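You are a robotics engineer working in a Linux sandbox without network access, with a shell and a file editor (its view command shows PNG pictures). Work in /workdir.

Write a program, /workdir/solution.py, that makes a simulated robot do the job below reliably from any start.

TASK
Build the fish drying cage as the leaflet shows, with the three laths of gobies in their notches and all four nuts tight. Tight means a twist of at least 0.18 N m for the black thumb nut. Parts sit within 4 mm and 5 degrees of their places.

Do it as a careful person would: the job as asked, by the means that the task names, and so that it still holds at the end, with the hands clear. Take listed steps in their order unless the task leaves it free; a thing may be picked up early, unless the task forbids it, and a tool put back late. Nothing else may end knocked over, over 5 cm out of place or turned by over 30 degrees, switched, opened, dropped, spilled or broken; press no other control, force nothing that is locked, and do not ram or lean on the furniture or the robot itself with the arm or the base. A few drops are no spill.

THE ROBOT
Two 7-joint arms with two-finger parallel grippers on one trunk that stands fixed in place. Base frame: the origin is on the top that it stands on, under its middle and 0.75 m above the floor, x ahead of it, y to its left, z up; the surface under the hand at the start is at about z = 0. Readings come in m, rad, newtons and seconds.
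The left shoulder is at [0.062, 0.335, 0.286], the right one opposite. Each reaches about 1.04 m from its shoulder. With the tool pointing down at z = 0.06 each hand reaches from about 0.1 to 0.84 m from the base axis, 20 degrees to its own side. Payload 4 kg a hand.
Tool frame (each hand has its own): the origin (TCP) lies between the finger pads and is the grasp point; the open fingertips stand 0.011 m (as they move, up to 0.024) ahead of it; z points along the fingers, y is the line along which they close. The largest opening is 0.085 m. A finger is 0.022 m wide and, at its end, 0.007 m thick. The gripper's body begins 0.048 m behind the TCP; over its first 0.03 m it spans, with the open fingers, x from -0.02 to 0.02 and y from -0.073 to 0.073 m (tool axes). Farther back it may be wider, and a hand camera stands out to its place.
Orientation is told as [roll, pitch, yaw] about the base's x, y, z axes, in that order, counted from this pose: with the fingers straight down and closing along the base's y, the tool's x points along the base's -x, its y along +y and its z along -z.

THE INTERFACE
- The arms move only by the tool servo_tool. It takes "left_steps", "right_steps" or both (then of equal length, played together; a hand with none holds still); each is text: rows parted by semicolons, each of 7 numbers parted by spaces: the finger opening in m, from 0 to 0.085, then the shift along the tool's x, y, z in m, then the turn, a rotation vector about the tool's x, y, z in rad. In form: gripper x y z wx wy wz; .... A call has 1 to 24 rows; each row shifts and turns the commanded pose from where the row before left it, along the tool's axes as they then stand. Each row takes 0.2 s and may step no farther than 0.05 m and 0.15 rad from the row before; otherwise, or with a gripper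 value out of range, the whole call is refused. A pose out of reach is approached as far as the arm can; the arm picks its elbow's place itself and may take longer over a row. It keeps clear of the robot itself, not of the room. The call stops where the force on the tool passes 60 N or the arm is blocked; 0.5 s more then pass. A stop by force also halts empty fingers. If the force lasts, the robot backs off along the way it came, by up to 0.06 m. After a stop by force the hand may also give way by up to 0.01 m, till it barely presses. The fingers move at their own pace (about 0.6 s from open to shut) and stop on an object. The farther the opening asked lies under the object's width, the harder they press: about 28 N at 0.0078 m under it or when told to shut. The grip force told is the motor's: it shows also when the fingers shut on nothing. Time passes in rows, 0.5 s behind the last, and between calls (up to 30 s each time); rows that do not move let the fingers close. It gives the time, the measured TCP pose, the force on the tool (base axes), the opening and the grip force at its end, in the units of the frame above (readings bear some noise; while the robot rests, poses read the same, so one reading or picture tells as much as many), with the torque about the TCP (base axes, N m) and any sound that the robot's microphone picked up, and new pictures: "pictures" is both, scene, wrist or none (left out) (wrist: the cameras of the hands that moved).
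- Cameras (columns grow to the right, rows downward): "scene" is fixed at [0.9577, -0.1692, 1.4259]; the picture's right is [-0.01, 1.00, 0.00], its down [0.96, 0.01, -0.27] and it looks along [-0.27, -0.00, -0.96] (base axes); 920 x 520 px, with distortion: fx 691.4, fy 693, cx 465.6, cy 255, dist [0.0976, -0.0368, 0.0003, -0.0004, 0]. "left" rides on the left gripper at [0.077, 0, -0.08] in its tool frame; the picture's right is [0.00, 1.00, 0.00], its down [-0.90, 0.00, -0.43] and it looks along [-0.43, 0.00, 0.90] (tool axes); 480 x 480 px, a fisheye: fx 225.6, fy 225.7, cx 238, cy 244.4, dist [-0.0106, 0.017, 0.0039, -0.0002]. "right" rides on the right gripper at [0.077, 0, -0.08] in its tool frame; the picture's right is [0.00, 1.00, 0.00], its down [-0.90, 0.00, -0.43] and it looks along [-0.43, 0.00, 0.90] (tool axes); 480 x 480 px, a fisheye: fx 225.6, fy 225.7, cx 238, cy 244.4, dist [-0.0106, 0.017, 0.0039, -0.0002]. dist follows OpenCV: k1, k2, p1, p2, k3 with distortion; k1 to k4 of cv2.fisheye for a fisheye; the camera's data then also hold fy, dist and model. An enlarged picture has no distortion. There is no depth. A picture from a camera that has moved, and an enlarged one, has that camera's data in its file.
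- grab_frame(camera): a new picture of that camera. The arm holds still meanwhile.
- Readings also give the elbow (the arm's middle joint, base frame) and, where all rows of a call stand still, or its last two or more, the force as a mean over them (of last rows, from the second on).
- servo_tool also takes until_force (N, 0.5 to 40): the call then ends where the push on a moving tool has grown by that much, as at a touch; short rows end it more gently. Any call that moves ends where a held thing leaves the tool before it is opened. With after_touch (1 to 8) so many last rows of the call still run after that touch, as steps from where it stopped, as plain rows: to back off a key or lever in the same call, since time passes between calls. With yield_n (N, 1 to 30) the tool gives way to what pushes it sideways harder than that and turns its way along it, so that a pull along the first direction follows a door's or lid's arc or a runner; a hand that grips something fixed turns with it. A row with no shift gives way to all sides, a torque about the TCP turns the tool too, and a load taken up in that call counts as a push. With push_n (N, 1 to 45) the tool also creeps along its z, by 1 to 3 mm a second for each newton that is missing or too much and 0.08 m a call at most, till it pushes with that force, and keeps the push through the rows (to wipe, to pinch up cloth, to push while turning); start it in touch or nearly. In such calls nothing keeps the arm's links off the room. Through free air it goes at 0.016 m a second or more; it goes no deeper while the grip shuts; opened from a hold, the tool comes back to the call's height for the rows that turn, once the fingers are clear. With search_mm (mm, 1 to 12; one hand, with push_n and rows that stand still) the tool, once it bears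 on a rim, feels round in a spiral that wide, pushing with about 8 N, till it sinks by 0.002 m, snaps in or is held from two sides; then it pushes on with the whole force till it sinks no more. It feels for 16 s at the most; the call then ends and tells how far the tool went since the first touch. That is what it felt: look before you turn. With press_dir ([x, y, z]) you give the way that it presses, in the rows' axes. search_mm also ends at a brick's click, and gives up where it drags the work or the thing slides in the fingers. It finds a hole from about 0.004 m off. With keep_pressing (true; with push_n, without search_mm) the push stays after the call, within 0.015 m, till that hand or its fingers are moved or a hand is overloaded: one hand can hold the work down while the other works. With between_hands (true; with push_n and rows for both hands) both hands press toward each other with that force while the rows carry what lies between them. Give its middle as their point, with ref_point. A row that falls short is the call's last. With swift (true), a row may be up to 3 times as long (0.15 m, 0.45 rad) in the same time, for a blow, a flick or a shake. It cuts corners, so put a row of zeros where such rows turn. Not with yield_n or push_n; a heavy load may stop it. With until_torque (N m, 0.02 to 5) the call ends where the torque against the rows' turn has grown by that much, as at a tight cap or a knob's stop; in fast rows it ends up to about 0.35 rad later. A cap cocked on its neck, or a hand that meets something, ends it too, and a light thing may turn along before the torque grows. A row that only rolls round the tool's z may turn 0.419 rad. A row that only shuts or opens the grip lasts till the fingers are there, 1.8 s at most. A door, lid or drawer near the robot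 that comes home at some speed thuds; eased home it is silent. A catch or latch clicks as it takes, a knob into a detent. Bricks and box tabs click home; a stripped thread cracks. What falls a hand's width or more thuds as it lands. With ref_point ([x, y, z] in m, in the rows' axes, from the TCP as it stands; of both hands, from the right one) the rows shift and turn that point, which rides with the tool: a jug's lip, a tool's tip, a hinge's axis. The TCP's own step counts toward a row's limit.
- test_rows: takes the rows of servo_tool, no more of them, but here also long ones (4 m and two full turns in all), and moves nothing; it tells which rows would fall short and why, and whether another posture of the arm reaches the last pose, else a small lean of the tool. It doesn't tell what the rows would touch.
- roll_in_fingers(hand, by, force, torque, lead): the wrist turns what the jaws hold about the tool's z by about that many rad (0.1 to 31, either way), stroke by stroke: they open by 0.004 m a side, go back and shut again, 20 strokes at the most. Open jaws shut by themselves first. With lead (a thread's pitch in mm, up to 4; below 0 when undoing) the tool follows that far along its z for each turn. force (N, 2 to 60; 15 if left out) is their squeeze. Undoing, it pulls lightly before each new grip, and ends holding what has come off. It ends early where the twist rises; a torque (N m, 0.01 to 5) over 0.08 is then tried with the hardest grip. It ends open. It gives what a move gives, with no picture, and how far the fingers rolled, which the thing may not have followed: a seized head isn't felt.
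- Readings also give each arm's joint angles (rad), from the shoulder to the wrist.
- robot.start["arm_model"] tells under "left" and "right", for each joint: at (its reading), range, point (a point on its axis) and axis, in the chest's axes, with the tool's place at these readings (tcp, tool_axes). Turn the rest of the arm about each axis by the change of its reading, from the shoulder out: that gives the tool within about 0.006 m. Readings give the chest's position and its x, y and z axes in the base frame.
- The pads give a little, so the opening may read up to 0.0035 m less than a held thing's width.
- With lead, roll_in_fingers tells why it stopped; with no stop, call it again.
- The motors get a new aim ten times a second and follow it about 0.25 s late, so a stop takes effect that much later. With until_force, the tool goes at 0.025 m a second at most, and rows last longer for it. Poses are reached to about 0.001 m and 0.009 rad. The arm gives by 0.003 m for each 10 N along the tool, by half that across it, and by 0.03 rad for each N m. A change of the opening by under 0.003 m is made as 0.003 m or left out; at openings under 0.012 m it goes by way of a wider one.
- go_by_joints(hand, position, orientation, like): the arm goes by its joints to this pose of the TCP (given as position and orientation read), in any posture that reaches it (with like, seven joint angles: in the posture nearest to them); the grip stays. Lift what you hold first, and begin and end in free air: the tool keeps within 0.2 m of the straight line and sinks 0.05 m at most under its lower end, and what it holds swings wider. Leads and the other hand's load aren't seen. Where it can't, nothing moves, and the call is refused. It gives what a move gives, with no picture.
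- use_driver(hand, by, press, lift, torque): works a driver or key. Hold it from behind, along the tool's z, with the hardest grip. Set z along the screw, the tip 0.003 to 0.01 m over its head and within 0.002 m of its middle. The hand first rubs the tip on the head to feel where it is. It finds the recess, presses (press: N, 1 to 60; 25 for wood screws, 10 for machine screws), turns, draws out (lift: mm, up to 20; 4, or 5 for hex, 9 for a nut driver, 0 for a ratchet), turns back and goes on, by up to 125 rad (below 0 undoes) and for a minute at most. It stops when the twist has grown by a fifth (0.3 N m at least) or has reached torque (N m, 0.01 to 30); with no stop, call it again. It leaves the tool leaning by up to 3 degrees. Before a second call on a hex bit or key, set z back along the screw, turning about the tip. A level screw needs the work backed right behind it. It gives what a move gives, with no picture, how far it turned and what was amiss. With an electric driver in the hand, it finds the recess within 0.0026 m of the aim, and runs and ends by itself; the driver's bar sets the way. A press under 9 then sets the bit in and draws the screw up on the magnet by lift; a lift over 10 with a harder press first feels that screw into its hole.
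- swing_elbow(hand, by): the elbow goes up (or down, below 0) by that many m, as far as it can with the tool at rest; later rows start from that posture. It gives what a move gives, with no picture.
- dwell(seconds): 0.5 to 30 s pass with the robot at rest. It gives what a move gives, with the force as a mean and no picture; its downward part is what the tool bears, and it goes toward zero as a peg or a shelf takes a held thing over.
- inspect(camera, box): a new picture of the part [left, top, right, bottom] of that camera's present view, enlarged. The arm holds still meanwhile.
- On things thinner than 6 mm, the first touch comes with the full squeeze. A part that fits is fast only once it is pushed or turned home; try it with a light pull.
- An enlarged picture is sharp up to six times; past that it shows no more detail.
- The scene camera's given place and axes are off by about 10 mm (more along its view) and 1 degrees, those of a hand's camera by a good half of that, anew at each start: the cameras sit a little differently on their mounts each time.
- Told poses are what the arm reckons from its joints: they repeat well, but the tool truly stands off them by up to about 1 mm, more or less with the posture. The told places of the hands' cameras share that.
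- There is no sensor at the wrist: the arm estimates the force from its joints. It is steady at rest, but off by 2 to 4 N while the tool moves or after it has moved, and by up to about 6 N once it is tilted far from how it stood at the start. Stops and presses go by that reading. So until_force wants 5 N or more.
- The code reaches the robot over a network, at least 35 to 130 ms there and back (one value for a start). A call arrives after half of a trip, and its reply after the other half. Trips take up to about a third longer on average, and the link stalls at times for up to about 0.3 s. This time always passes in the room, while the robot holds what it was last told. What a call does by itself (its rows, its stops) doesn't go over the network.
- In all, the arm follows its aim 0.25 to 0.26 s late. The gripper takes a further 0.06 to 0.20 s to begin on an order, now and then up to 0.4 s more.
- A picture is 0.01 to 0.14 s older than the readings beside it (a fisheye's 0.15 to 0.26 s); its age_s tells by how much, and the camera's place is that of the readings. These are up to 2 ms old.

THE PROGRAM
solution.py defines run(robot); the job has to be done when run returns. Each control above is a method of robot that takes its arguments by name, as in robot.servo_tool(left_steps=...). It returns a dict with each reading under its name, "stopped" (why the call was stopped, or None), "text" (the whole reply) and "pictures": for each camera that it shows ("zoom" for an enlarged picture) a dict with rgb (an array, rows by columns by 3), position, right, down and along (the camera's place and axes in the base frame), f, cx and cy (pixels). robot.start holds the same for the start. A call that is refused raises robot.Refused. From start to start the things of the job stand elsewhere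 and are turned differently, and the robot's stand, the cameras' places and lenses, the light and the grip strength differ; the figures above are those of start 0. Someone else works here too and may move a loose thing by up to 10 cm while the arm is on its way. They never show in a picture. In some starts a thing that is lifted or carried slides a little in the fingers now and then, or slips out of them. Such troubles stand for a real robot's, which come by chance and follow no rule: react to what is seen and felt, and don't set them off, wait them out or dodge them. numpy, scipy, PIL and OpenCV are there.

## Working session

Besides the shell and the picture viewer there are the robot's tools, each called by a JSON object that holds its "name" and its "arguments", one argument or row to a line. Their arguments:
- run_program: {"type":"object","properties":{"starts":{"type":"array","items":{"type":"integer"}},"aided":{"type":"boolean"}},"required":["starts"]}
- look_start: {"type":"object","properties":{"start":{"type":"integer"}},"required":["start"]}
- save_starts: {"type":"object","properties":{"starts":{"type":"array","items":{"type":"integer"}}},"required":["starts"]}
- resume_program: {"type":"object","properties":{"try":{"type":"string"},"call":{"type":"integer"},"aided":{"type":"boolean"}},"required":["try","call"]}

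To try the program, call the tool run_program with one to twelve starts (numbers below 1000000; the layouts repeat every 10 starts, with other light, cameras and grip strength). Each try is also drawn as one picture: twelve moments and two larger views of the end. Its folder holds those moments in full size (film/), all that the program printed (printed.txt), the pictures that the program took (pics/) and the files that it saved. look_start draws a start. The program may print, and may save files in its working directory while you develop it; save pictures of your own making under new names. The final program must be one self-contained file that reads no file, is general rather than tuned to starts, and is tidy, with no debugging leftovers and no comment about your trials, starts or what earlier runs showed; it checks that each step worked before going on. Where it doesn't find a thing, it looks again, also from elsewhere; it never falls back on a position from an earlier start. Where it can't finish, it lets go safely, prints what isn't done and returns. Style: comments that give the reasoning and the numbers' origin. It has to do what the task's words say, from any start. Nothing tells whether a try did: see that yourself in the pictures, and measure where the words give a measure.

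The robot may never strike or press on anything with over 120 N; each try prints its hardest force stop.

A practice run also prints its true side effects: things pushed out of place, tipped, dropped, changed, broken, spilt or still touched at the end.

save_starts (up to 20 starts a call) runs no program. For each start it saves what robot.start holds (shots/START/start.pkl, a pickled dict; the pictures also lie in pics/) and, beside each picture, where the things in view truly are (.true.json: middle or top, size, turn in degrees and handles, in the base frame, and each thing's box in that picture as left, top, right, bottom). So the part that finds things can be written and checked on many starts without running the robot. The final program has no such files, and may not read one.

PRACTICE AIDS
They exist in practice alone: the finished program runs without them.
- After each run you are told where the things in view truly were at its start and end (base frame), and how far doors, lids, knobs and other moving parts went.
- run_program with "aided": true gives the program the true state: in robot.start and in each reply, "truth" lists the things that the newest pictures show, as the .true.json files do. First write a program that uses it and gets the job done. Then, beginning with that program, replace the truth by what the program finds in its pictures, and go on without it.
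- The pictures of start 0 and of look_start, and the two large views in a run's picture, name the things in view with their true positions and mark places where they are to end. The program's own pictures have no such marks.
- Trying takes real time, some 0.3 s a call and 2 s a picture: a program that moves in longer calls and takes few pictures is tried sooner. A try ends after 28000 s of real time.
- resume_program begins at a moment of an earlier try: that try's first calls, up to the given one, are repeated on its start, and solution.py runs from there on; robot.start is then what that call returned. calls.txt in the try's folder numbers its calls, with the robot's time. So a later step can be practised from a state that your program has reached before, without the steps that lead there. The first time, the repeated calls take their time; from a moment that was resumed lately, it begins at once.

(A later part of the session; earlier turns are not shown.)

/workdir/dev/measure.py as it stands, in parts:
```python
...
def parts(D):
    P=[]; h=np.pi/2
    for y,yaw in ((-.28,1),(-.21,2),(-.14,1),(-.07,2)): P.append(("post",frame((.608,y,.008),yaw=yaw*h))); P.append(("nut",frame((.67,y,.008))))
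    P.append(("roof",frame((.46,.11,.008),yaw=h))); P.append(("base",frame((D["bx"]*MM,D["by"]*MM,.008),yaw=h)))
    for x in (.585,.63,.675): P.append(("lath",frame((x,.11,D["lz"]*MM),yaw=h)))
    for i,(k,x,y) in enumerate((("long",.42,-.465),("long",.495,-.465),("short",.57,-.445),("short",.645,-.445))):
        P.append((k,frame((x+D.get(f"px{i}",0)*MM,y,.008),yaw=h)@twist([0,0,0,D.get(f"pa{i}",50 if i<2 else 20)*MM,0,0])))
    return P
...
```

```bash
mkdir -p /workdir/src; cd /workdir; df -h . | tail -1
cat > src/10_head.py <<'EOF'
"""Builds the fish drying cage with two arms, guided by the hand cameras."""
import itertools

import cv2
import numpy as np
from scipy.ndimage import gaussian_filter1d, maximum_filter1d
from scipy.spatial.transform import Rotation

MM = 1e-3
PI = np.pi


# ---------------------------------------------------------------- rigid motions (4 x 4 matrices)

def frame(position=(0, 0, 0), axes=None):
    T = np.eye(4)
    T[:3, 3] = position
    if axes is not None:
        T[:3, :3] = axes
    return T


def shift(x=0.0, y=0.0, z=0.0):
    return frame((x, y, z))


def turn(x=0.0, y=0.0, z=0.0):
    return frame(axes=Rotation.from_rotvec([x, y, z]).as_matrix())


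def twist(v):
    """A shift (first three numbers) and a rotation vector (last three) as one motion."""
    return shift(*v[:3]) @ turn(*v[3:])


def untwist(T):
    return np.r_[T[:3, 3], Rotation.from_matrix(T[:3, :3]).as_rotvec()]


def inverse(T):
    return frame(-T[:3, :3].T @ T[:3, 3], T[:3, :3].T)


def apply(T, points):
    return np.asarray(points) @ T[:3, :3].T + T[:3, 3]


def unit(v):
    return v / (np.linalg.norm(v, axis=-1, keepdims=True) + 1e-12)


def wrap(angle):
    return (angle + PI) % (2 * PI) - PI


def heading(T):
    """The direction of a frame's x axis seen from above."""
    return np.arctan2(T[1, 0], T[0, 0])


DOWN = turn(y=PI)  # the tool's axes at orientation [0, 0, 0]: fingers straight down


def looking_down(x, y, z, yaw):
    return shift(x, y, z) @ turn(z=yaw) @ DOWN
EOF
cat > src/20_shapes.py <<'EOF'


# ---------------------------------------------------------------- the kit's parts
# Sizes are in mm, measured by triangulation in enlarged pictures of the parts. A part's origin is the
# middle of the face that it rests on, its x runs along its length and its z points up.

class Shape:
    """Edges that a picture can show (sampled every mm), and boxes that hide or block what is behind them."""

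    def __init__(self):
        self.boxes, self.rows = [], []

    def edge(self, points, tangent, face_a, face_b, radius):
        """An edge between two faces (given by their outward normals), rounded with a radius."""
        count = len(points)
        columns = [np.broadcast_to(v, (count, 3)) for v in (points, tangent, face_a, face_b)]
        self.rows.append(np.c_[(*columns, np.full(count, radius), np.full(count, len(self.rows)), np.arange(count))])

    def line(self, start, end, face_a, face_b, radius):
        length = np.linalg.norm(end - start)
        along = np.arange(0.8 + radius, length - 0.8 - radius, 1.0)[:, None]
        self.edge(start + along * (end - start) / length, (end - start) / length, face_a, face_b, radius)

    def ring(self, centre, diameter, hole=False, radius=0.0, up=1):
        angle = np.linspace(0, 2 * PI, max(20, int(PI * diameter)), endpoint=False)
        out = np.c_[np.cos(angle), np.sin(angle), 0 * angle]
        self.edge(centre + out * diameter / 2, np.cross([0, 0, 1], out), [0, 0, up], -out if hole else out, radius)

    def rod(self, x, y, low, high, diameter):
        """A round bar has no faces: it is an edge rounded with its own radius, once for each flank."""
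        for way in (1, -1):
            self.edge([(x, y, z) for z in np.arange(low, high)], [0, 0, way], [0, 0, 0], [0, 0, 0], diameter / 2)

    def prism(self, outline, low, high, radius=0.4, axes=(0, 1, 2), hole=False, foot=True):
        """An outline (anticlockwise, in the first two of the axes) drawn out along the third axis."""
        def point(a, b, c):
            return np.array([a, b, c], float)[np.argsort(axes)]

        corners = np.array(outline, float)
        sides = unit(np.roll(corners, -1, 0) - corners)
        sign = -1 if hole else 1
        normals = [point(sign * s[1], -sign * s[0], 0) for s in sides]
        for i, (a, b) in enumerate(zip(corners, np.roll(corners, -1, 0))):
            self.line(point(*a, high), point(*b, high), point(0, 0, 1), normals[i], radius)
            if foot:
                self.line(point(*a, low), point(*b, low), point(0, 0, -1), normals[i], radius)
            if sign * (sides[i - 1, 0] * sides[i, 1] - sides[i - 1, 1] * sides[i, 0]) > 0:
                self.line(point(*a, low), point(*a, high), normals[i - 1], normals[i], radius)

    def box(self, a, b):
        self.boxes.append([np.minimum(a, b), np.maximum(a, b)])

    def block(self, length, width, low, high, radius=0.4, foot=True):
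        x, y = length / 2, width / 2
        self.box((-x, -y, low), (x, y, high))
        self.prism([(-x, -y), (x, -y), (x, y), (-x, y)], low, high, radius, foot=foot)

    def finish(self):
        table = np.vstack(self.rows) if self.rows else np.zeros((0, 15))
        self.points, self.radius = table[:, 0:3] * MM, table[:, 12] * MM
        self.tangent, self.face_a, self.face_b = table[:, 3:6], table[:, 6:9], table[:, 9:12]
        self.edge_id, self.rank = table[:, 13].astype(int), table[:, 14].astype(int)
        self.boxes = np.array(self.boxes, float) * MM
        low, high = self.boxes[:, 0].min(0), self.boxes[:, 1].max(0)
        self.corners = np.array(list(itertools.product(*zip(low, high))))
        self.middle, self.reach = (low + high) / 2, np.linalg.norm(high - low) / 2
        return self


CORNERS = [(100, 65), (-100, 65), (-100, -65), (100, -65)]  # the rods, from the base's middle
BOARD, ROD_TIP = 20, 158  # the base's thickness, and how far the rods stand above it
POST_HEIGHT, PANEL_HEIGHT, ROOF_THICKNESS, NUT_HEIGHT = 135, 133, 8, 16
NOTCHES, NOTCH_WIDTH, NOTCH_DEPTH = (55, 0, -55), 10.6, 9
RACK_HEIGHT = 107  # the laths' rack above the mat


def base_shape():
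    """Its origin is the middle of the board's top, which the cage stands on."""
    s = Shape()
    s.block(244, 174, -BOARD, 0, radius=1.5)
    for x, y in CORNERS:
        # Near the board the steel mirrors the wood and shows no edge.
        s.rod(x, y, 25, ROD_TIP - 3, 6)
        s.box((x - 2.2, y - 2.2, 0), (x + 2.2, y + 2.2, ROD_TIP))
    return s.finish()


def post_shape():
    """24 mm square with a 7.4 mm bore; the grooves, 7.4 mm wide and 6 mm deep, face +x and +y."""
    s = Shape()
    a, g, d, h = 12, 3.7, 6, POST_HEIGHT
    s.prism([(-a, -a), (a, -a), (a, -g), (d, -g), (d, g), (a, g), (a, a), (g, a), (g, d), (-g, d), (-g, a), (-a, a)], 0, h)
    s.ring((0, 0, h), 7.4, hole=True)
    s.ring((0, 0, 0), 7.4, hole=True, up=-1)
    for low, high in (((-a, -a), (d, d)), ((d, -a), (a, -g)), ((-a, d), (-g, a)), ((g, g), (a, a))):
        s.box((*low, 0), (*high, h))
    return s.finish()


def panel_shape(length, notches):
    """A frame of 16 mm bars, 6 mm thick; a long panel's top bar is higher by the depth of its notches."""
    s = Shape()
    a, h, bar, t = length / 2, PANEL_HEIGHT, 16, 3
    floor = h - NOTCH_DEPTH if notches else h
    steps = [a] + [x + way * NOTCH_WIDTH / 2 for x in notches for way in (1, -1)] + [-a]
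    top = [(a, h)]
    for right, left in zip(steps[1:-1:2], steps[2:-1:2]):
        top += [(right, h), (right, floor), (left, floor), (left, h)]
    s.prism([(-a, 0), (a, 0), *top, (-a, h)], -t, t, axes=(0, 2, 1))
    s.prism([(bar - a, bar), (a - bar, bar), (a - bar, floor - bar), (bar - a, floor - bar)], -t, t, axes=(0, 2, 1), hole=True)
    for right, left in zip(steps[::2], steps[1::2]):
        s.box((left, -t, floor - bar), (right, t, h))
    for low, high in (((-a, floor - bar), (a, floor)), ((-a, 0), (a, bar)), ((-a, 0), (bar - a, floor)), ((a - bar, 0), (a, floor))):
        s.box((low[0], -t, low[1]), (high[0], t, high[1]))
    s.box((-a, -0.5, 0), (a, 0.5, floor))  # the gauze: edges behind it are not trusted
    return s.finish()


def lath_shape():
    """An 8 mm square bar; a shorter one under it fits between the long panels and carries four fish."""
    s = Shape()
    s.prism([(-60, -7), (60, -7), (60, 0), (73.8, 0), (73.8, 8), (-73.8, 8), (-73.8, 0), (-60, 0)], -4, 4, axes=(0, 2, 1))
    s.box((-74, -4, 0), (74, 4, 8))
    s.box((-60, -4, -7), (60, 4, 0))
    for x in (-42, -15, 15, 42):
        s.box((x - 6, -11, -98), (x + 6, 11, -15))
    return s.finish()


def roof_shape():
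    s = Shape()
    s.block(244, 174, 0, ROOF_THICKNESS, radius=0.1)
    s.block(69, 15.6, ROOF_THICKNESS, 33, radius=2.5, foot=False)
    for x, y in CORNERS:
        s.ring((x, y, ROOF_THICKNESS), 9, hole=True)
    return s.finish()


def nut_shape():
    s = Shape()
    for z, up in ((NUT_HEIGHT, 1), (0, -1)):
        s.ring((0, 0, z), 28, radius=1.0, up=up)
        s.ring((0, 0, z), 6.4, hole=True, up=up)
    for x, y in ((13, 5), (10, 10), (5, 13)):
        s.box((-x, -y, 0), (x, y, NUT_HEIGHT))
    return s.finish()


def rack_shape():
    """Two rails on four legs; its origin lies between the rails' tops."""
    s = Shape()
    for x in (-66, 66):
        s.box((x - 5, -64, -8), (x + 5, 64, 0))
        for y in (-58, 58):
            s.box((x - 5, y - 5, -RACK_HEIGHT), (x + 5, y + 5, 0))
    return s.finish()


def stand_shape():
    """The four blocks that keep a waiting panel upright."""
    s = Shape()
    for x, y in itertools.product((-35, 35), (-9.5, 9.5)):
        s.box((x - 7, y - 5, 0), (x + 7, y + 5, 30))
    return s.finish()


def fingertip(opening):
    """How far the tips stand ahead of the TCP: they swing on 57 mm links, from 11 mm (open) to 24 mm."""
    return min(24 * MM, np.sqrt(0.057 ** 2 - (opening / 2 - 4.8 * MM) ** 2) - 31.8 * MM)


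def gripper_shape(opening):
    """The hand in its tool frame. Only the wide-open pads get edges: there they always stand alike."""
    s = Shape()
    d, tip = opening / 2 / MM, fingertip(opening) / MM
    for way in (1, -1):
        s.box((-11.5, way * (d - 0.3), tip - 38), (11.5, way * (d + 7.5), tip + 0.5))
        s.box((-8, way * (d + 7), tip - 38), (8, way * (d + 12), tip - 5))
        s.box((-20, way * max(d - 7, 1), tip - 60), (20, way * (d + 33), tip - 36))
        s.box((-20, way * max(d / 2 - 6, 1), -85), (20, way * (d / 2 + 50), tip - 50))
        if d > 42:
            # The pad's face is 22 by 37.3 mm with 5 mm corners; a pale strip runs 1.4 to 6.5 mm behind it.
            x, y, z = np.eye(3)
            s.line(-11 * x + way * d * y - 26 * z, -11 * x + way * d * y + 6 * z, -x, -way * y, 0)
            s.line(-6 * x + way * d * y + 11 * z, 6 * x + way * d * y + 11 * z, z, -way * y, 0)
            s.line(11 * x + way * (d + 1.4) * y - 26 * z, 11 * x + way * (d + 1.4) * y + 5 * z, x, x, 0)
            s.line(11 * x + way * (d + 6.5) * y - 26 * z, 11 * x + way * (d + 6.5) * y + 5 * z, x, x, 0)
            s.line(11 * x + way * (d + 1.4) * y - 26.3 * z, 11 * x + way * (d + 6.5) * y - 26.3 * z, x, x, 0)
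    s.box((-22, -40, -80), (22, 40, -47))
    s.box((-45, -45, -320), (45, 45, -80))
    return s.finish()


SHAPES = {"base": base_shape(), "post": post_shape(), "short panel": panel_shape(116, ()),
          "long panel": panel_shape(186, NOTCHES), "lath": lath_shape(), "roof": roof_shape(),
          "nut": nut_shape(), "rack": rack_shape(), "stand": stand_shape()}


class Body:
    """A thing with a pose in its parent's frame: a hand or the base, or (None) the robot's base frame."""

    def __init__(self, kind, pose, parent=None, shape=None):
        self.kind, self.pose, self.parent = kind, pose, parent
        self.shape = shape or SHAPES.get(kind)

    def chain(self, view=None):
        """The frames from the robot's base to this one; with a view, the hands as they stood for it."""
        link = view.hands.get(self, self) if view else self
        return (self.parent.chain(view) if self.parent else []) + [link]

    def place(self, view=None):
        T = np.eye(4)
        for link in self.chain(view):
            T = T @ link.pose
        return T

    def attach(self, parent):
        T = self.place()
        self.parent, self.pose = parent, inverse(parent.place()) @ T if parent else T
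EOF
cat > src/30_vision.py <<'EOF'


# ---------------------------------------------------------------- pictures, and fitting shapes to them

# A hand camera's told place in its tool frame (task sheet; 0.445 rad is its tilt toward the fingers).
TOLD_MOUNT = shift(0.077, 0, -0.0797) @ turn(y=-0.4448) @ turn(z=PI / 2)


def camera_frame(picture):
    axes = np.array([picture["right"], picture["down"], picture["along"]], float).T
    return frame(picture["position"], Rotation.from_matrix(axes).as_matrix())


class View:
    """One picture, the camera that took it and where the hands stood at the time."""

    def __init__(self, picture, camera, hands):
        self.rgb = np.asarray(picture["rgb"])[..., :3].astype(np.float32)
        self.camera, self.hands = camera, hands
        self.focal = np.array([picture["f"], picture.get("fy", picture["f"])])
        self.centre = np.array([picture["cx"], picture["cy"]])
        self.fisheye = picture["dist"] if picture.get("model") == "fisheye" else None

    def eye(self):
        return self.camera.place(self)

    def project(self, points):
        """Pixels of points given in the base frame."""
        x, y, z = apply(inverse(self.eye()), np.atleast_2d(points)).T
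        if self.fisheye is None:
            scale = 1 / np.maximum(z, 1e-6)
        else:
            r = np.hypot(x, y) + 1e-12
            angle = np.arctan2(r, z)
            scale = angle * np.polyval([*self.fisheye[::-1], 1], angle ** 2) / r
        return self.centre + self.focal * np.c_[x, y] * scale[:, None]

    def inside(self, pixels, margin=5):
        height, width = self.rgb.shape[:2]
        ok = ((pixels > margin) & (pixels < (width - 1 - margin, height - 1 - margin))).all(1)
        if self.fisheye is not None:  # the lens lights a circle a little wider than the picture
            ok &= np.linalg.norm(pixels - self.centre, axis=1) < 0.51 * width - margin
        return ok

    def colours(self, pixels):
        pixels = pixels.astype(np.float32)
        return cv2.remap(self.rgb, pixels[..., 0], pixels[..., 1], cv2.INTER_LINEAR, borderMode=cv2.BORDER_REPLICATE)

    def hidden(self, points, bodies):
        """Which points have a box of one of the bodies between them and the camera."""
        eye = self.eye()[:3, 3]
        covered = np.zeros(len(points), bool)
        length = np.linalg.norm(points - eye, axis=1)
        for body in bodies:
            shape, to_body = body.chain(self)[-1].shape, inverse(body.place(self))
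            start, lens = apply(to_body, points), apply(to_body, eye)
            ray = unit(lens - start) + 1e-9
            near = np.flatnonzero(~covered & (np.linalg.norm(np.cross(shape.middle - start, ray), axis=1) < shape.reach))
            # The boxes are shrunk by 0.4 mm, so that a body does not hide its own edges.
            a = (shape.boxes[:, 0] + 0.4 * MM - start[near, None]) / ray[near, None]
            b = (shape.boxes[:, 1] - 0.4 * MM - start[near, None]) / ray[near, None]
            enter, leave = np.minimum(a, b).max(2), np.maximum(a, b).min(2)
            covered[near] = ((enter < leave) & (leave > 0.8 * MM) & (enter < length[near, None])).any(1)
        return covered


class Contour:
    """The visible edge points of one body in one view, and the picture's edge strength across each."""

    STEP = 0.5  # pixels between the readings across an edge

    def __init__(self, view, body, blockers):
        self.view, self.body = view, body
        shape, T, eye = body.chain(view)[-1].shape, body.place(view), view.eye()[:3, 3]
        core = shape.points - shape.radius[:, None] * (shape.face_a + shape.face_b)
        sight = unit(apply(inverse(T), eye) - core)
        facing = np.c_[(shape.face_a * sight).sum(1), (shape.face_b * sight).sum(1)]
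        # A rounded edge shows where the line of sight grazes it or, with both faces in view, in its middle.
        middle, grazed = unit(shape.face_a + shape.face_b), unit(np.cross(shape.tangent, sight))
        grazed[(grazed * middle).sum(1) < 0] *= -1
        crease = facing.min(1) > 0
        points = apply(T, core + shape.radius[:, None] * np.where(crease[:, None], middle, grazed))
        pixels = view.project(points)
        along = (view.project(points + 0.1 * MM * shape.tangent @ T[:3, :3].T) - pixels) * 10
        stride = np.ceil(3 / (np.linalg.norm(along, axis=1) + 0.01))  # one point in 3 pixels is enough
        keep = np.flatnonzero(((facing.max(1) > 0.05) | ~middle.any(1)) & view.inside(pixels) & (shape.rank % stride == 0))
        keep = keep[~view.hidden(points[keep], blockers)]
        self.points, self.pixels, self.crease = points[keep], pixels[keep], crease[keep]
        self.along = unit(along[keep])
        self.across = np.c_[self.along[:, 1], -self.along[:, 0]]
        # How many pixels an edge moves across itself for each metre that it moves along x, y and z.
        self.gain = np.array([((view.project(self.points + 0.1 * MM * axis) - self.pixels) * self.across).sum(1)
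                              for axis in np.eye(3)]).T / (0.1 * MM)
        self.scale = np.linalg.norm(self.gain, axis=1)
        # The points of one edge share their error (shading, blur), so an edge counts as 8 points at most;
        # a crease between two faces of one colour is less sure than an outline.
        crowd = np.bincount(shape.edge_id[keep], minlength=1)[shape.edge_id[keep]]
        self.weight = np.minimum(1, 8 / np.maximum(crowd, 1)) * np.where(self.crease, 0.3, 1.0)

    def __len__(self):
        return len(self.points)

    def strength(self, span):
        """Offsets across the edges (pixels), and the colour gradient there (grey levels a pixel)."""
        offsets = np.arange(-np.ceil(span) - 3, np.ceil(span) + 3.1, self.STEP)
        track = self.pixels[:, None] + offsets[:, None] * self.across[:, None]
        colours = sum(self.view.colours(track + k * self.along[:, None]) for k in (-2, -1, 0, 1, 2)) / 5
        gradient = gaussian_filter1d(colours, 0.9 / self.STEP, axis=1, order=1, mode="nearest") / self.STEP
        return offsets, np.linalg.norm(gradient, axis=2)

    def nearest_edges(self, doubt):
        """For each point the likeliest edge within about doubt (m): its offset in pixels and its strength."""
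        spread = np.clip(doubt * self.scale, 0.9, 25)
        offsets, g = self.strength(2.5 * spread.max())
        before, here, after = g[:, 2:-4], g[:, 3:-3], g[:, 4:-2]
        odds = (here >= before) * (here > after) * np.sqrt(here) * np.exp(-0.5 * (offsets[3:-3] / spread[:, None]) ** 2)
        i, j = np.arange(len(g)), odds.argmax(1)
        bend = np.minimum(before[i, j] - 2 * here[i, j] + after[i, j], -1e-6)
        offset = offsets[3:-3][j] + self.STEP * 0.5 * (before[i, j] - after[i, j]) / bend
        return offset, here[i, j] * (odds[i, j] > 0.05)

    def sensitivity(self, link):
        """Pixels across each edge for a small shift and turn of one frame, along and about its own axes."""
        for owner, sign in ((self.body, 1), (self.view.camera, -1)):
            T = np.eye(4)
            for part in owner.chain(self.view):
                T = T @ part.pose
                if part is link:
                    yield sign * np.c_[self.gain @ T[:3, :3], np.cross(self.points - T[:3, 3], self.gain) @ T[:3, :3]]

    def jacobian(self, links):
        return np.hstack([sum(self.sensitivity(link), np.zeros((len(self), 6))) for link in links])


FAINT = 2.5  # grey levels a pixel; grain and soft shadows stay below this


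def contours(views, bodies, blockers):
    found = (Contour(view, body, blockers) for view in views for body in bodies)
    return [c for c in found if len(c) > 3]


def fit(views, bodies, freedom, blockers, doubts=(1.0, 0.5, 0.3)):
    """Moves frames until the bodies' edges lie on the pictures' edges.

    freedom gives for each frame how far it may be off (mm and mrad, along and about its own axes); doubts
    (mm) is how far from their expected place edges are sought, round by round.
    """
    links = list(freedom)
    first = [link.pose for link in links]
    stiffness = 1 / (np.concatenate([freedom[link] for link in links]) * MM + 1e-7) ** 2
    for doubt in doubts:
        rows = []
        for c in contours(views, bodies, blockers):
            offset, strength = c.nearest_edges(doubt * MM)
            # An edge is good to half a pixel and a shape to 0.15 mm.
            error = np.hypot(0.5, max(0.15, 0.3 * doubt) * MM * c.scale)
            weight = c.weight * np.clip(strength / FAINT - 1, 0, 1)
            rows.append(np.c_[c.jacobian(links) / error[:, None], offset / error, weight])
        if not rows:
            return
        table = np.vstack(rows)
        J, offset, weight = table[:, :-2], table[:, -2], table[:, -1]
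        moved = np.concatenate([untwist(inverse(a) @ link.pose) for a, link in zip(first, links)])
        step = np.zeros(len(moved))
        for tolerance in (3, 2, 1.5, 1, 1, 1):  # reweighting lets wrong matches drop out
            w = weight / (1 + ((offset - J @ step) / tolerance) ** 2)
            step = np.linalg.solve(J.T @ (w[:, None] * J) + np.diag(stiffness), J.T @ (w * offset) - stiffness * moved)
        for link, part in zip(links, step.reshape(-1, 6)):
            link.pose = link.pose @ twist(part)


def sweep(views, bodies, link, spans, blockers, step=0.7):
    """Tries a whole grid of poses of one frame and takes the best: it can't be caught by a nearby wrong edge.

    spans (mm and mrad) bound the grid, and step (mm) is about how far the edges move from one try to the next.
    """
    found = contours(views, bodies, blockers)
    if not found:
        return
    J = np.vstack([c.jacobian([link]) for c in found])
    scale = np.concatenate([c.scale for c in found])
    weight = np.concatenate([np.sqrt(c.weight) for c in found])
    spans = np.array(spans) * MM
    travel = spans * np.percentile(np.abs(J) / scale[:, None], 85, axis=0)
    counts = np.minimum(np.ceil(travel / (step * MM)), 16).astype(int)
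    grid = np.array(list(itertools.product(*(np.arange(-n, n + 1) * s / max(n, 1) for n, s in zip(counts, spans)))))
    reach = min((np.abs(J) @ spans).max(), 150)
    tables = []
    for c in found:
        g = np.clip(c.strength(reach)[1] / FAINT - 1, 0, 3) / 3
        g = maximum_filter1d(g, max(1, int(step * MM * np.median(c.scale) / c.STEP)), axis=1)
        tables.append(g - gaussian_filter1d(g, 4 * MM * np.median(c.scale) / c.STEP, axis=1))  # no gain from clutter
    table = np.vstack(tables)
    some = np.arange(0, len(J), int(np.ceil(len(J) / 600)))
    middle, scores = table.shape[1] // 2, []
    for chunk in np.array_split(grid, len(grid) // 2000 + 1):
        index = np.clip(np.rint(chunk @ J[some].T / Contour.STEP) + middle, 0, 2 * middle).astype(int)
        scores.append(table[some, index] @ weight[some])
    link.pose = link.pose @ twist(grid[np.concatenate(scores).argmax()])


def agreement(views, body, blockers):
    """The share of a body's visible outline that has an edge within 0.5 mm (or 1 pixel), and its point count."""
    hits = total = count = 0
    for c in contours(views, [body], blockers):
        offset, strength = c.nearest_edges(0.3 * MM)
        weight = np.sqrt(c.weight)
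        hits += weight @ ((np.abs(offset) < np.maximum(1.0, 0.5 * MM * c.scale)) & (strength > FAINT))
        total += weight.sum()
        count += len(c)
    return hits / max(total, 1e-9), count
EOF
cat > src/50_arms.py <<'EOF'


# ---------------------------------------------------------------- arms

# Elbow up, forearm and upper arm in one upright plane, the wrist's roll in the middle of its range. With the
# fingers down that is at a yaw of 180 degrees, with the camera on the far side.
POSTURE = np.array([0, 0.5, 0, 1.4, 0, 1.3, 0])
WIDE = 0.085


class Hand(Body):
    """A gripper: its measured pose, the pose it was last sent to, its camera and its arm's kinematics."""

    def __init__(self, name, start):
        super().__init__("hand", np.eye(4), shape=gripper_shape(WIDE))
        self.name, self.side, self.grip = name, 1 if name == "left" else -1, WIDE
        self.camera = Body("camera", TOLD_MOUNT.copy(), self)
        model, chest = start["arm_model"][name], frame(start["chest position"], np.array(start["chest axes"]).T)
        self.zero, self.limits = np.array(model["at"]), np.array(model["range"])
        self.pivots, self.axes = apply(chest, model["point"]), unit(np.array(model["axis"]) @ chest[:3, :3].T)
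        self.tool_at_zero = chest @ frame(model["tcp"], np.array(model["tool_axes"]).T)
        self.shoulder = self.pivots[1]
        self.update(start)
        self.aim = self.pose

    def update(self, reply):
        def reading(key):
            return np.array(reply[f"{self.name}_{key}"], float)

        self.pose = frame(reading("position"), Rotation.from_euler("xyz", reading("orientation")).as_matrix()) @ DOWN
        self.force, self.moment, self.joints = reading("force"), reading("moment"), reading("joint angles")
        self.opening, self.squeeze = float(reading("opening")), float(reading("gripper_force"))
        self.shape = gripper_shape(self.opening)

    def posture_for(self, target):
        """Joint angles near POSTURE that put the tool at a pose, or None if it is out of reach."""
        q = POSTURE.copy()
        bearing = np.arctan2(*(target[:2, 3] - self.shoulder[:2])[::-1])
        q[0], q[6] = -self.side * bearing, -self.side * wrap(heading(target) - bearing)
        # The elbow keeps 0.3 rad from straight, where the arm could no longer correct outward.
        low, high = self.limits[:, 0] + (0.1, 0.1, 0.1, 0.27, 0.1, 0.06, 0.35), self.limits[:, 1] - (0.1, 0.1, 0.1, 0.1, 0.1, 0.06, 0.35)
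        for _ in range(40):
            T, points, axes = np.eye(4), [], []
            for pivot, axis, angle in zip(self.pivots, self.axes, q - self.zero):
                points.append(apply(T, pivot))
                axes.append(T[:3, :3] @ axis)
                T = T @ shift(*pivot) @ turn(*(axis * angle)) @ shift(*-pivot)
            T = T @ self.tool_at_zero
            miss = np.r_[target[:3, 3] - T[:3, 3], 0.3 * Rotation.from_matrix(target[:3, :3] @ T[:3, :3].T).as_rotvec()]
            if np.linalg.norm(miss) < 0.5 * MM:
                return q
            J = np.c_[np.cross(axes, T[:3, 3] - np.array(points)), 0.3 * np.array(axes)].T
            step = J.T @ np.linalg.solve(J @ J.T + 2e-4 * np.eye(6), miss)
            q = np.clip(q + step * min(1, 0.4 / np.abs(step).max()), low, high)
        return None

    def poses_along(self, targets, stride):
        """The pose after each row on straight lines through the targets, easing in and out of every leg."""
        poses, here = [], self.aim
        for target in targets:
            # The yaw is counted so that the wrist never rolls through the end of its range.
            yaws = [wrap(heading(T) - b) + b for T in (here, target) for b in [np.arctan2(*(T[:2, 3] - self.shoulder[:2])[::-1])]]
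            leans = [turn(z=-yaw) @ frame(axes=T[:3, :3]) for yaw, T in zip(yaws, (here, target))]
            lean = untwist(inverse(leans[0]) @ leans[1])[3:]
            way = target[:3, 3] - here[:3, 3]
            rows = max(np.linalg.norm(way) / stride, (abs(yaws[1] - yaws[0]) + np.linalg.norm(lean)) / 0.145, 1e-3)
            speed = np.ones(int(np.ceil(rows))) if rows <= 2 else np.r_[0.5, np.ones(int(np.ceil(rows)) - 1), 0.5]
            for s in np.cumsum(speed) / speed.sum():
                poses.append(shift(*(here[:3, 3] + s * way)) @ turn(z=yaws[0] + s * (yaws[1] - yaws[0])) @ leans[0] @ turn(*(s * lean)))
            here = target
        return poses

    def steps(self, poses):
        """servo_tool's text for these poses; the last of them becomes the aim."""
        rows = []
        for pose in poses:
            rows.append(" ".join(f"{v:.6f}" for v in (self.grip, *untwist(inverse(self.aim) @ pose))))
            self.aim = pose
        return "; ".join(rows)


class Rig:
    """The robot's calls, with the hands' state kept up to date."""

    def __init__(self, robot):
        self.robot = robot
        self.hands = [Hand(name, robot.start) for name in ("left", "right")]
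        self.lenses = {hand: robot.start["pictures"][hand.name] for hand in self.hands}
        self.standing = {}

    def other(self, hand):
        return self.hands[hand is self.hands[0]]

    def call(self, control, **arguments):
        reply = getattr(self.robot, control)(**arguments)
        for hand in self.hands:
            if f"{hand.name}_position" in reply:
                hand.update(reply)
                self.standing.pop(hand, None)
        return reply

    def play(self, paths, **options):
        """Runs the hands through their poses together. Returns why they were stopped, or None."""
        count = max(map(len, paths.values()))
        for first in range(0, count, 24):
            steps = {f"{hand.name}_steps": hand.steps((poses + poses[-1:] * count)[first:min(first + 24, count)])
                     for hand, poses in paths.items()}
            stopped = self.call("servo_tool", **steps, **options)["stopped"]
            if stopped:
                for hand in paths:
                    hand.aim = hand.pose
                return stopped
        return None

    def move(self, hand, *targets, stride=0.045, rest=0, **options):
        """Straight lines through the targets; rest adds rows in which the arm comes to a standstill."""
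        poses = hand.poses_along(targets, stride)
        return self.play({hand: poses + poses[-1:] * rest}, **options)

    def view(self, hand, picture):
        # Joint readings come in steps of 0.1 degree; the camera's told place gives the tool's pose more finely.
        if hand not in self.standing:
            hand.pose = camera_frame(picture) @ inverse(TOLD_MOUNT)
        for each in self.hands:
            self.standing.setdefault(each, Body("hand", each.pose, shape=each.shape))
        return View(picture, hand.camera, dict(self.standing))

    def look(self, hand):
        return self.view(hand, self.call("grab_frame", camera=hand.name)["pictures"][hand.name])

    def zoom(self, hand, points, margin=6 * MM):
        """An enlarged picture of these points with a margin round them; None if they are out of sight."""
        whole = View(self.lenses[hand], hand.camera, {})
        points = np.atleast_2d(points)
        pixels = whole.project(points)
        pixels = pixels[whole.inside(pixels, 0)]
        if not len(pixels):
            return None
        low, high = pixels.min(0), pixels.max(0)
        distance = np.linalg.norm(points - whole.eye()[:3, 3], axis=1).min()
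        half = np.clip((high - low).max() / 2 + whole.focal[0] * margin / distance, 35, 150)
        size = whole.rgb.shape[0]
        middle = np.clip((low + high) / 2, half, size - half)
        box = [int(v) for v in np.r_[middle - half, middle + half]]
        return self.view(hand, self.call("inspect", camera=hand.name, box=box)["pictures"]["zoom"])
EOF
cat > dev/hook.py <<'EOF'


# ======================= development hook (not part of the final program)
import pickle as _pickle, time as _time, traceback as _tb
class _Logged:
    def __init__(s, robot):
        s._r = robot; s.start = robot.start; s.Refused = robot.Refused; s.log = [("start", {}, s._strip(robot.start))]; s.t0=_time.time(); s.spent={}
    def _strip(s, r):
        r = dict(r)
        if r.get("pictures"):
            r["pictures"] = {c: dict(p, rgb=cv2.imencode(".png", np.asarray(p["rgb"]))[1]) for c, p in r["pictures"].items()}
        return r
    def __getattr__(s, name):
        f = getattr(s._r, name)
        def g(**k):
            t=_time.time()
            try: r = f(**k)
            except s.Refused as e:
                s.log.append((name, k, {"refused": str(e)})); print("REFUSED", name, e); raise
            s.spent[name]=s.spent.get(name,0)+_time.time()-t
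            s.log.append((name, k, s._strip(r))); return r
        return g
def _wrap(fn):
    def run(robot):
        L = _Logged(robot)
        try: fn(L)
        except Exception: print(_tb.format_exc())
        finally:
            _pickle.dump(L.log, open("log.pkl", "wb"))
            print("real s", round(_time.time()-L.t0), "cpu", round(_time.process_time()), {k:round(v) for k,v in L.spent.items()}, "calls", len(L.log))
    return run
EOF
cat > dev/exp_survey.py <<'EOF'
def _survey(robot):
    rig = Rig(robot)
    L,R = rig.hands
    rig.play({h: h.poses_along([frame((*h.aim[:2,3],0.36),h.aim[:3,:3])],0.045) for h in rig.hands})
    S=[(0.56,0.46,0),(0.44,0.40,1),(0.47,0.22,-1),(0.56,0.13,0)]
    def pose(h,s): return looking_down(s[0],h.side*s[1],0.33,PI+h.side*s[2]*PI/2)
    for h in rig.hands:
        p=looking_down(0.52,h.side*0.33,0.36,PI)
        rig.call("go_by_joints",hand=h.name,position=p[:3,3].tolist(),orientation=[0,0,PI],like=POSTURE.tolist()); h.aim=p
    for k in range(4):
        print(rig.play({h:h.poses_along([pose(h,s)],0.045)+[pose(h,s)]*2 for h,s in ((L,S[k]),(R,S[3-k]))}), L.joints, R.joints)
        for h in rig.hands:
            rig.look(h)
            if k in (0,3): rig.zoom(h,apply(h.pose,[(x,y,z) for x in (-.011,.011) for y in (-.05,.05) for z in (-.027,.011)]),12*MM)
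run=_wrap(_survey)
EOF
cat > build.sh <<'EOF'
#!/bin/bash
# usage: build.sh [dev/experiment.py]   (no argument: the clean program)
cd /workdir
cat src/*.py > dev/sol.py
if [ -n "$1" ]; then cat src/*.py dev/hook.py "$@" > solution.py; else cat src/*.py > solution.py; fi
python3 -c "import ast;ast.parse(open('/workdir/solution.py').read())" && wc -l solution.py
EOF
chmod +x build.sh; ./build.sh dev/exp_survey.py; python3 -c "
import sys; sys.path.insert(0,'dev'); import sol; print({k:len(v.points) for k,v in sol.SHAPES.items()}, [sol.fingertip(o) for o in (0.085,0.06,0.04,0.028,0)])"
```

```text
/dev/vda        252G  1.7G   80G   2% /
687 solution.py
{'base': 2744, 'post': 1298, 'short panel': 1720, 'long panel': 2334, 'lath': 656, 'roof': 2024, 'nut': 214, 'rack': 0, 'stand': 0} [np.float64(0.010951725111391697), np.float64(0.01932690094265445), np.float64(0.023135962720243645), 0.024, 0.024]
```

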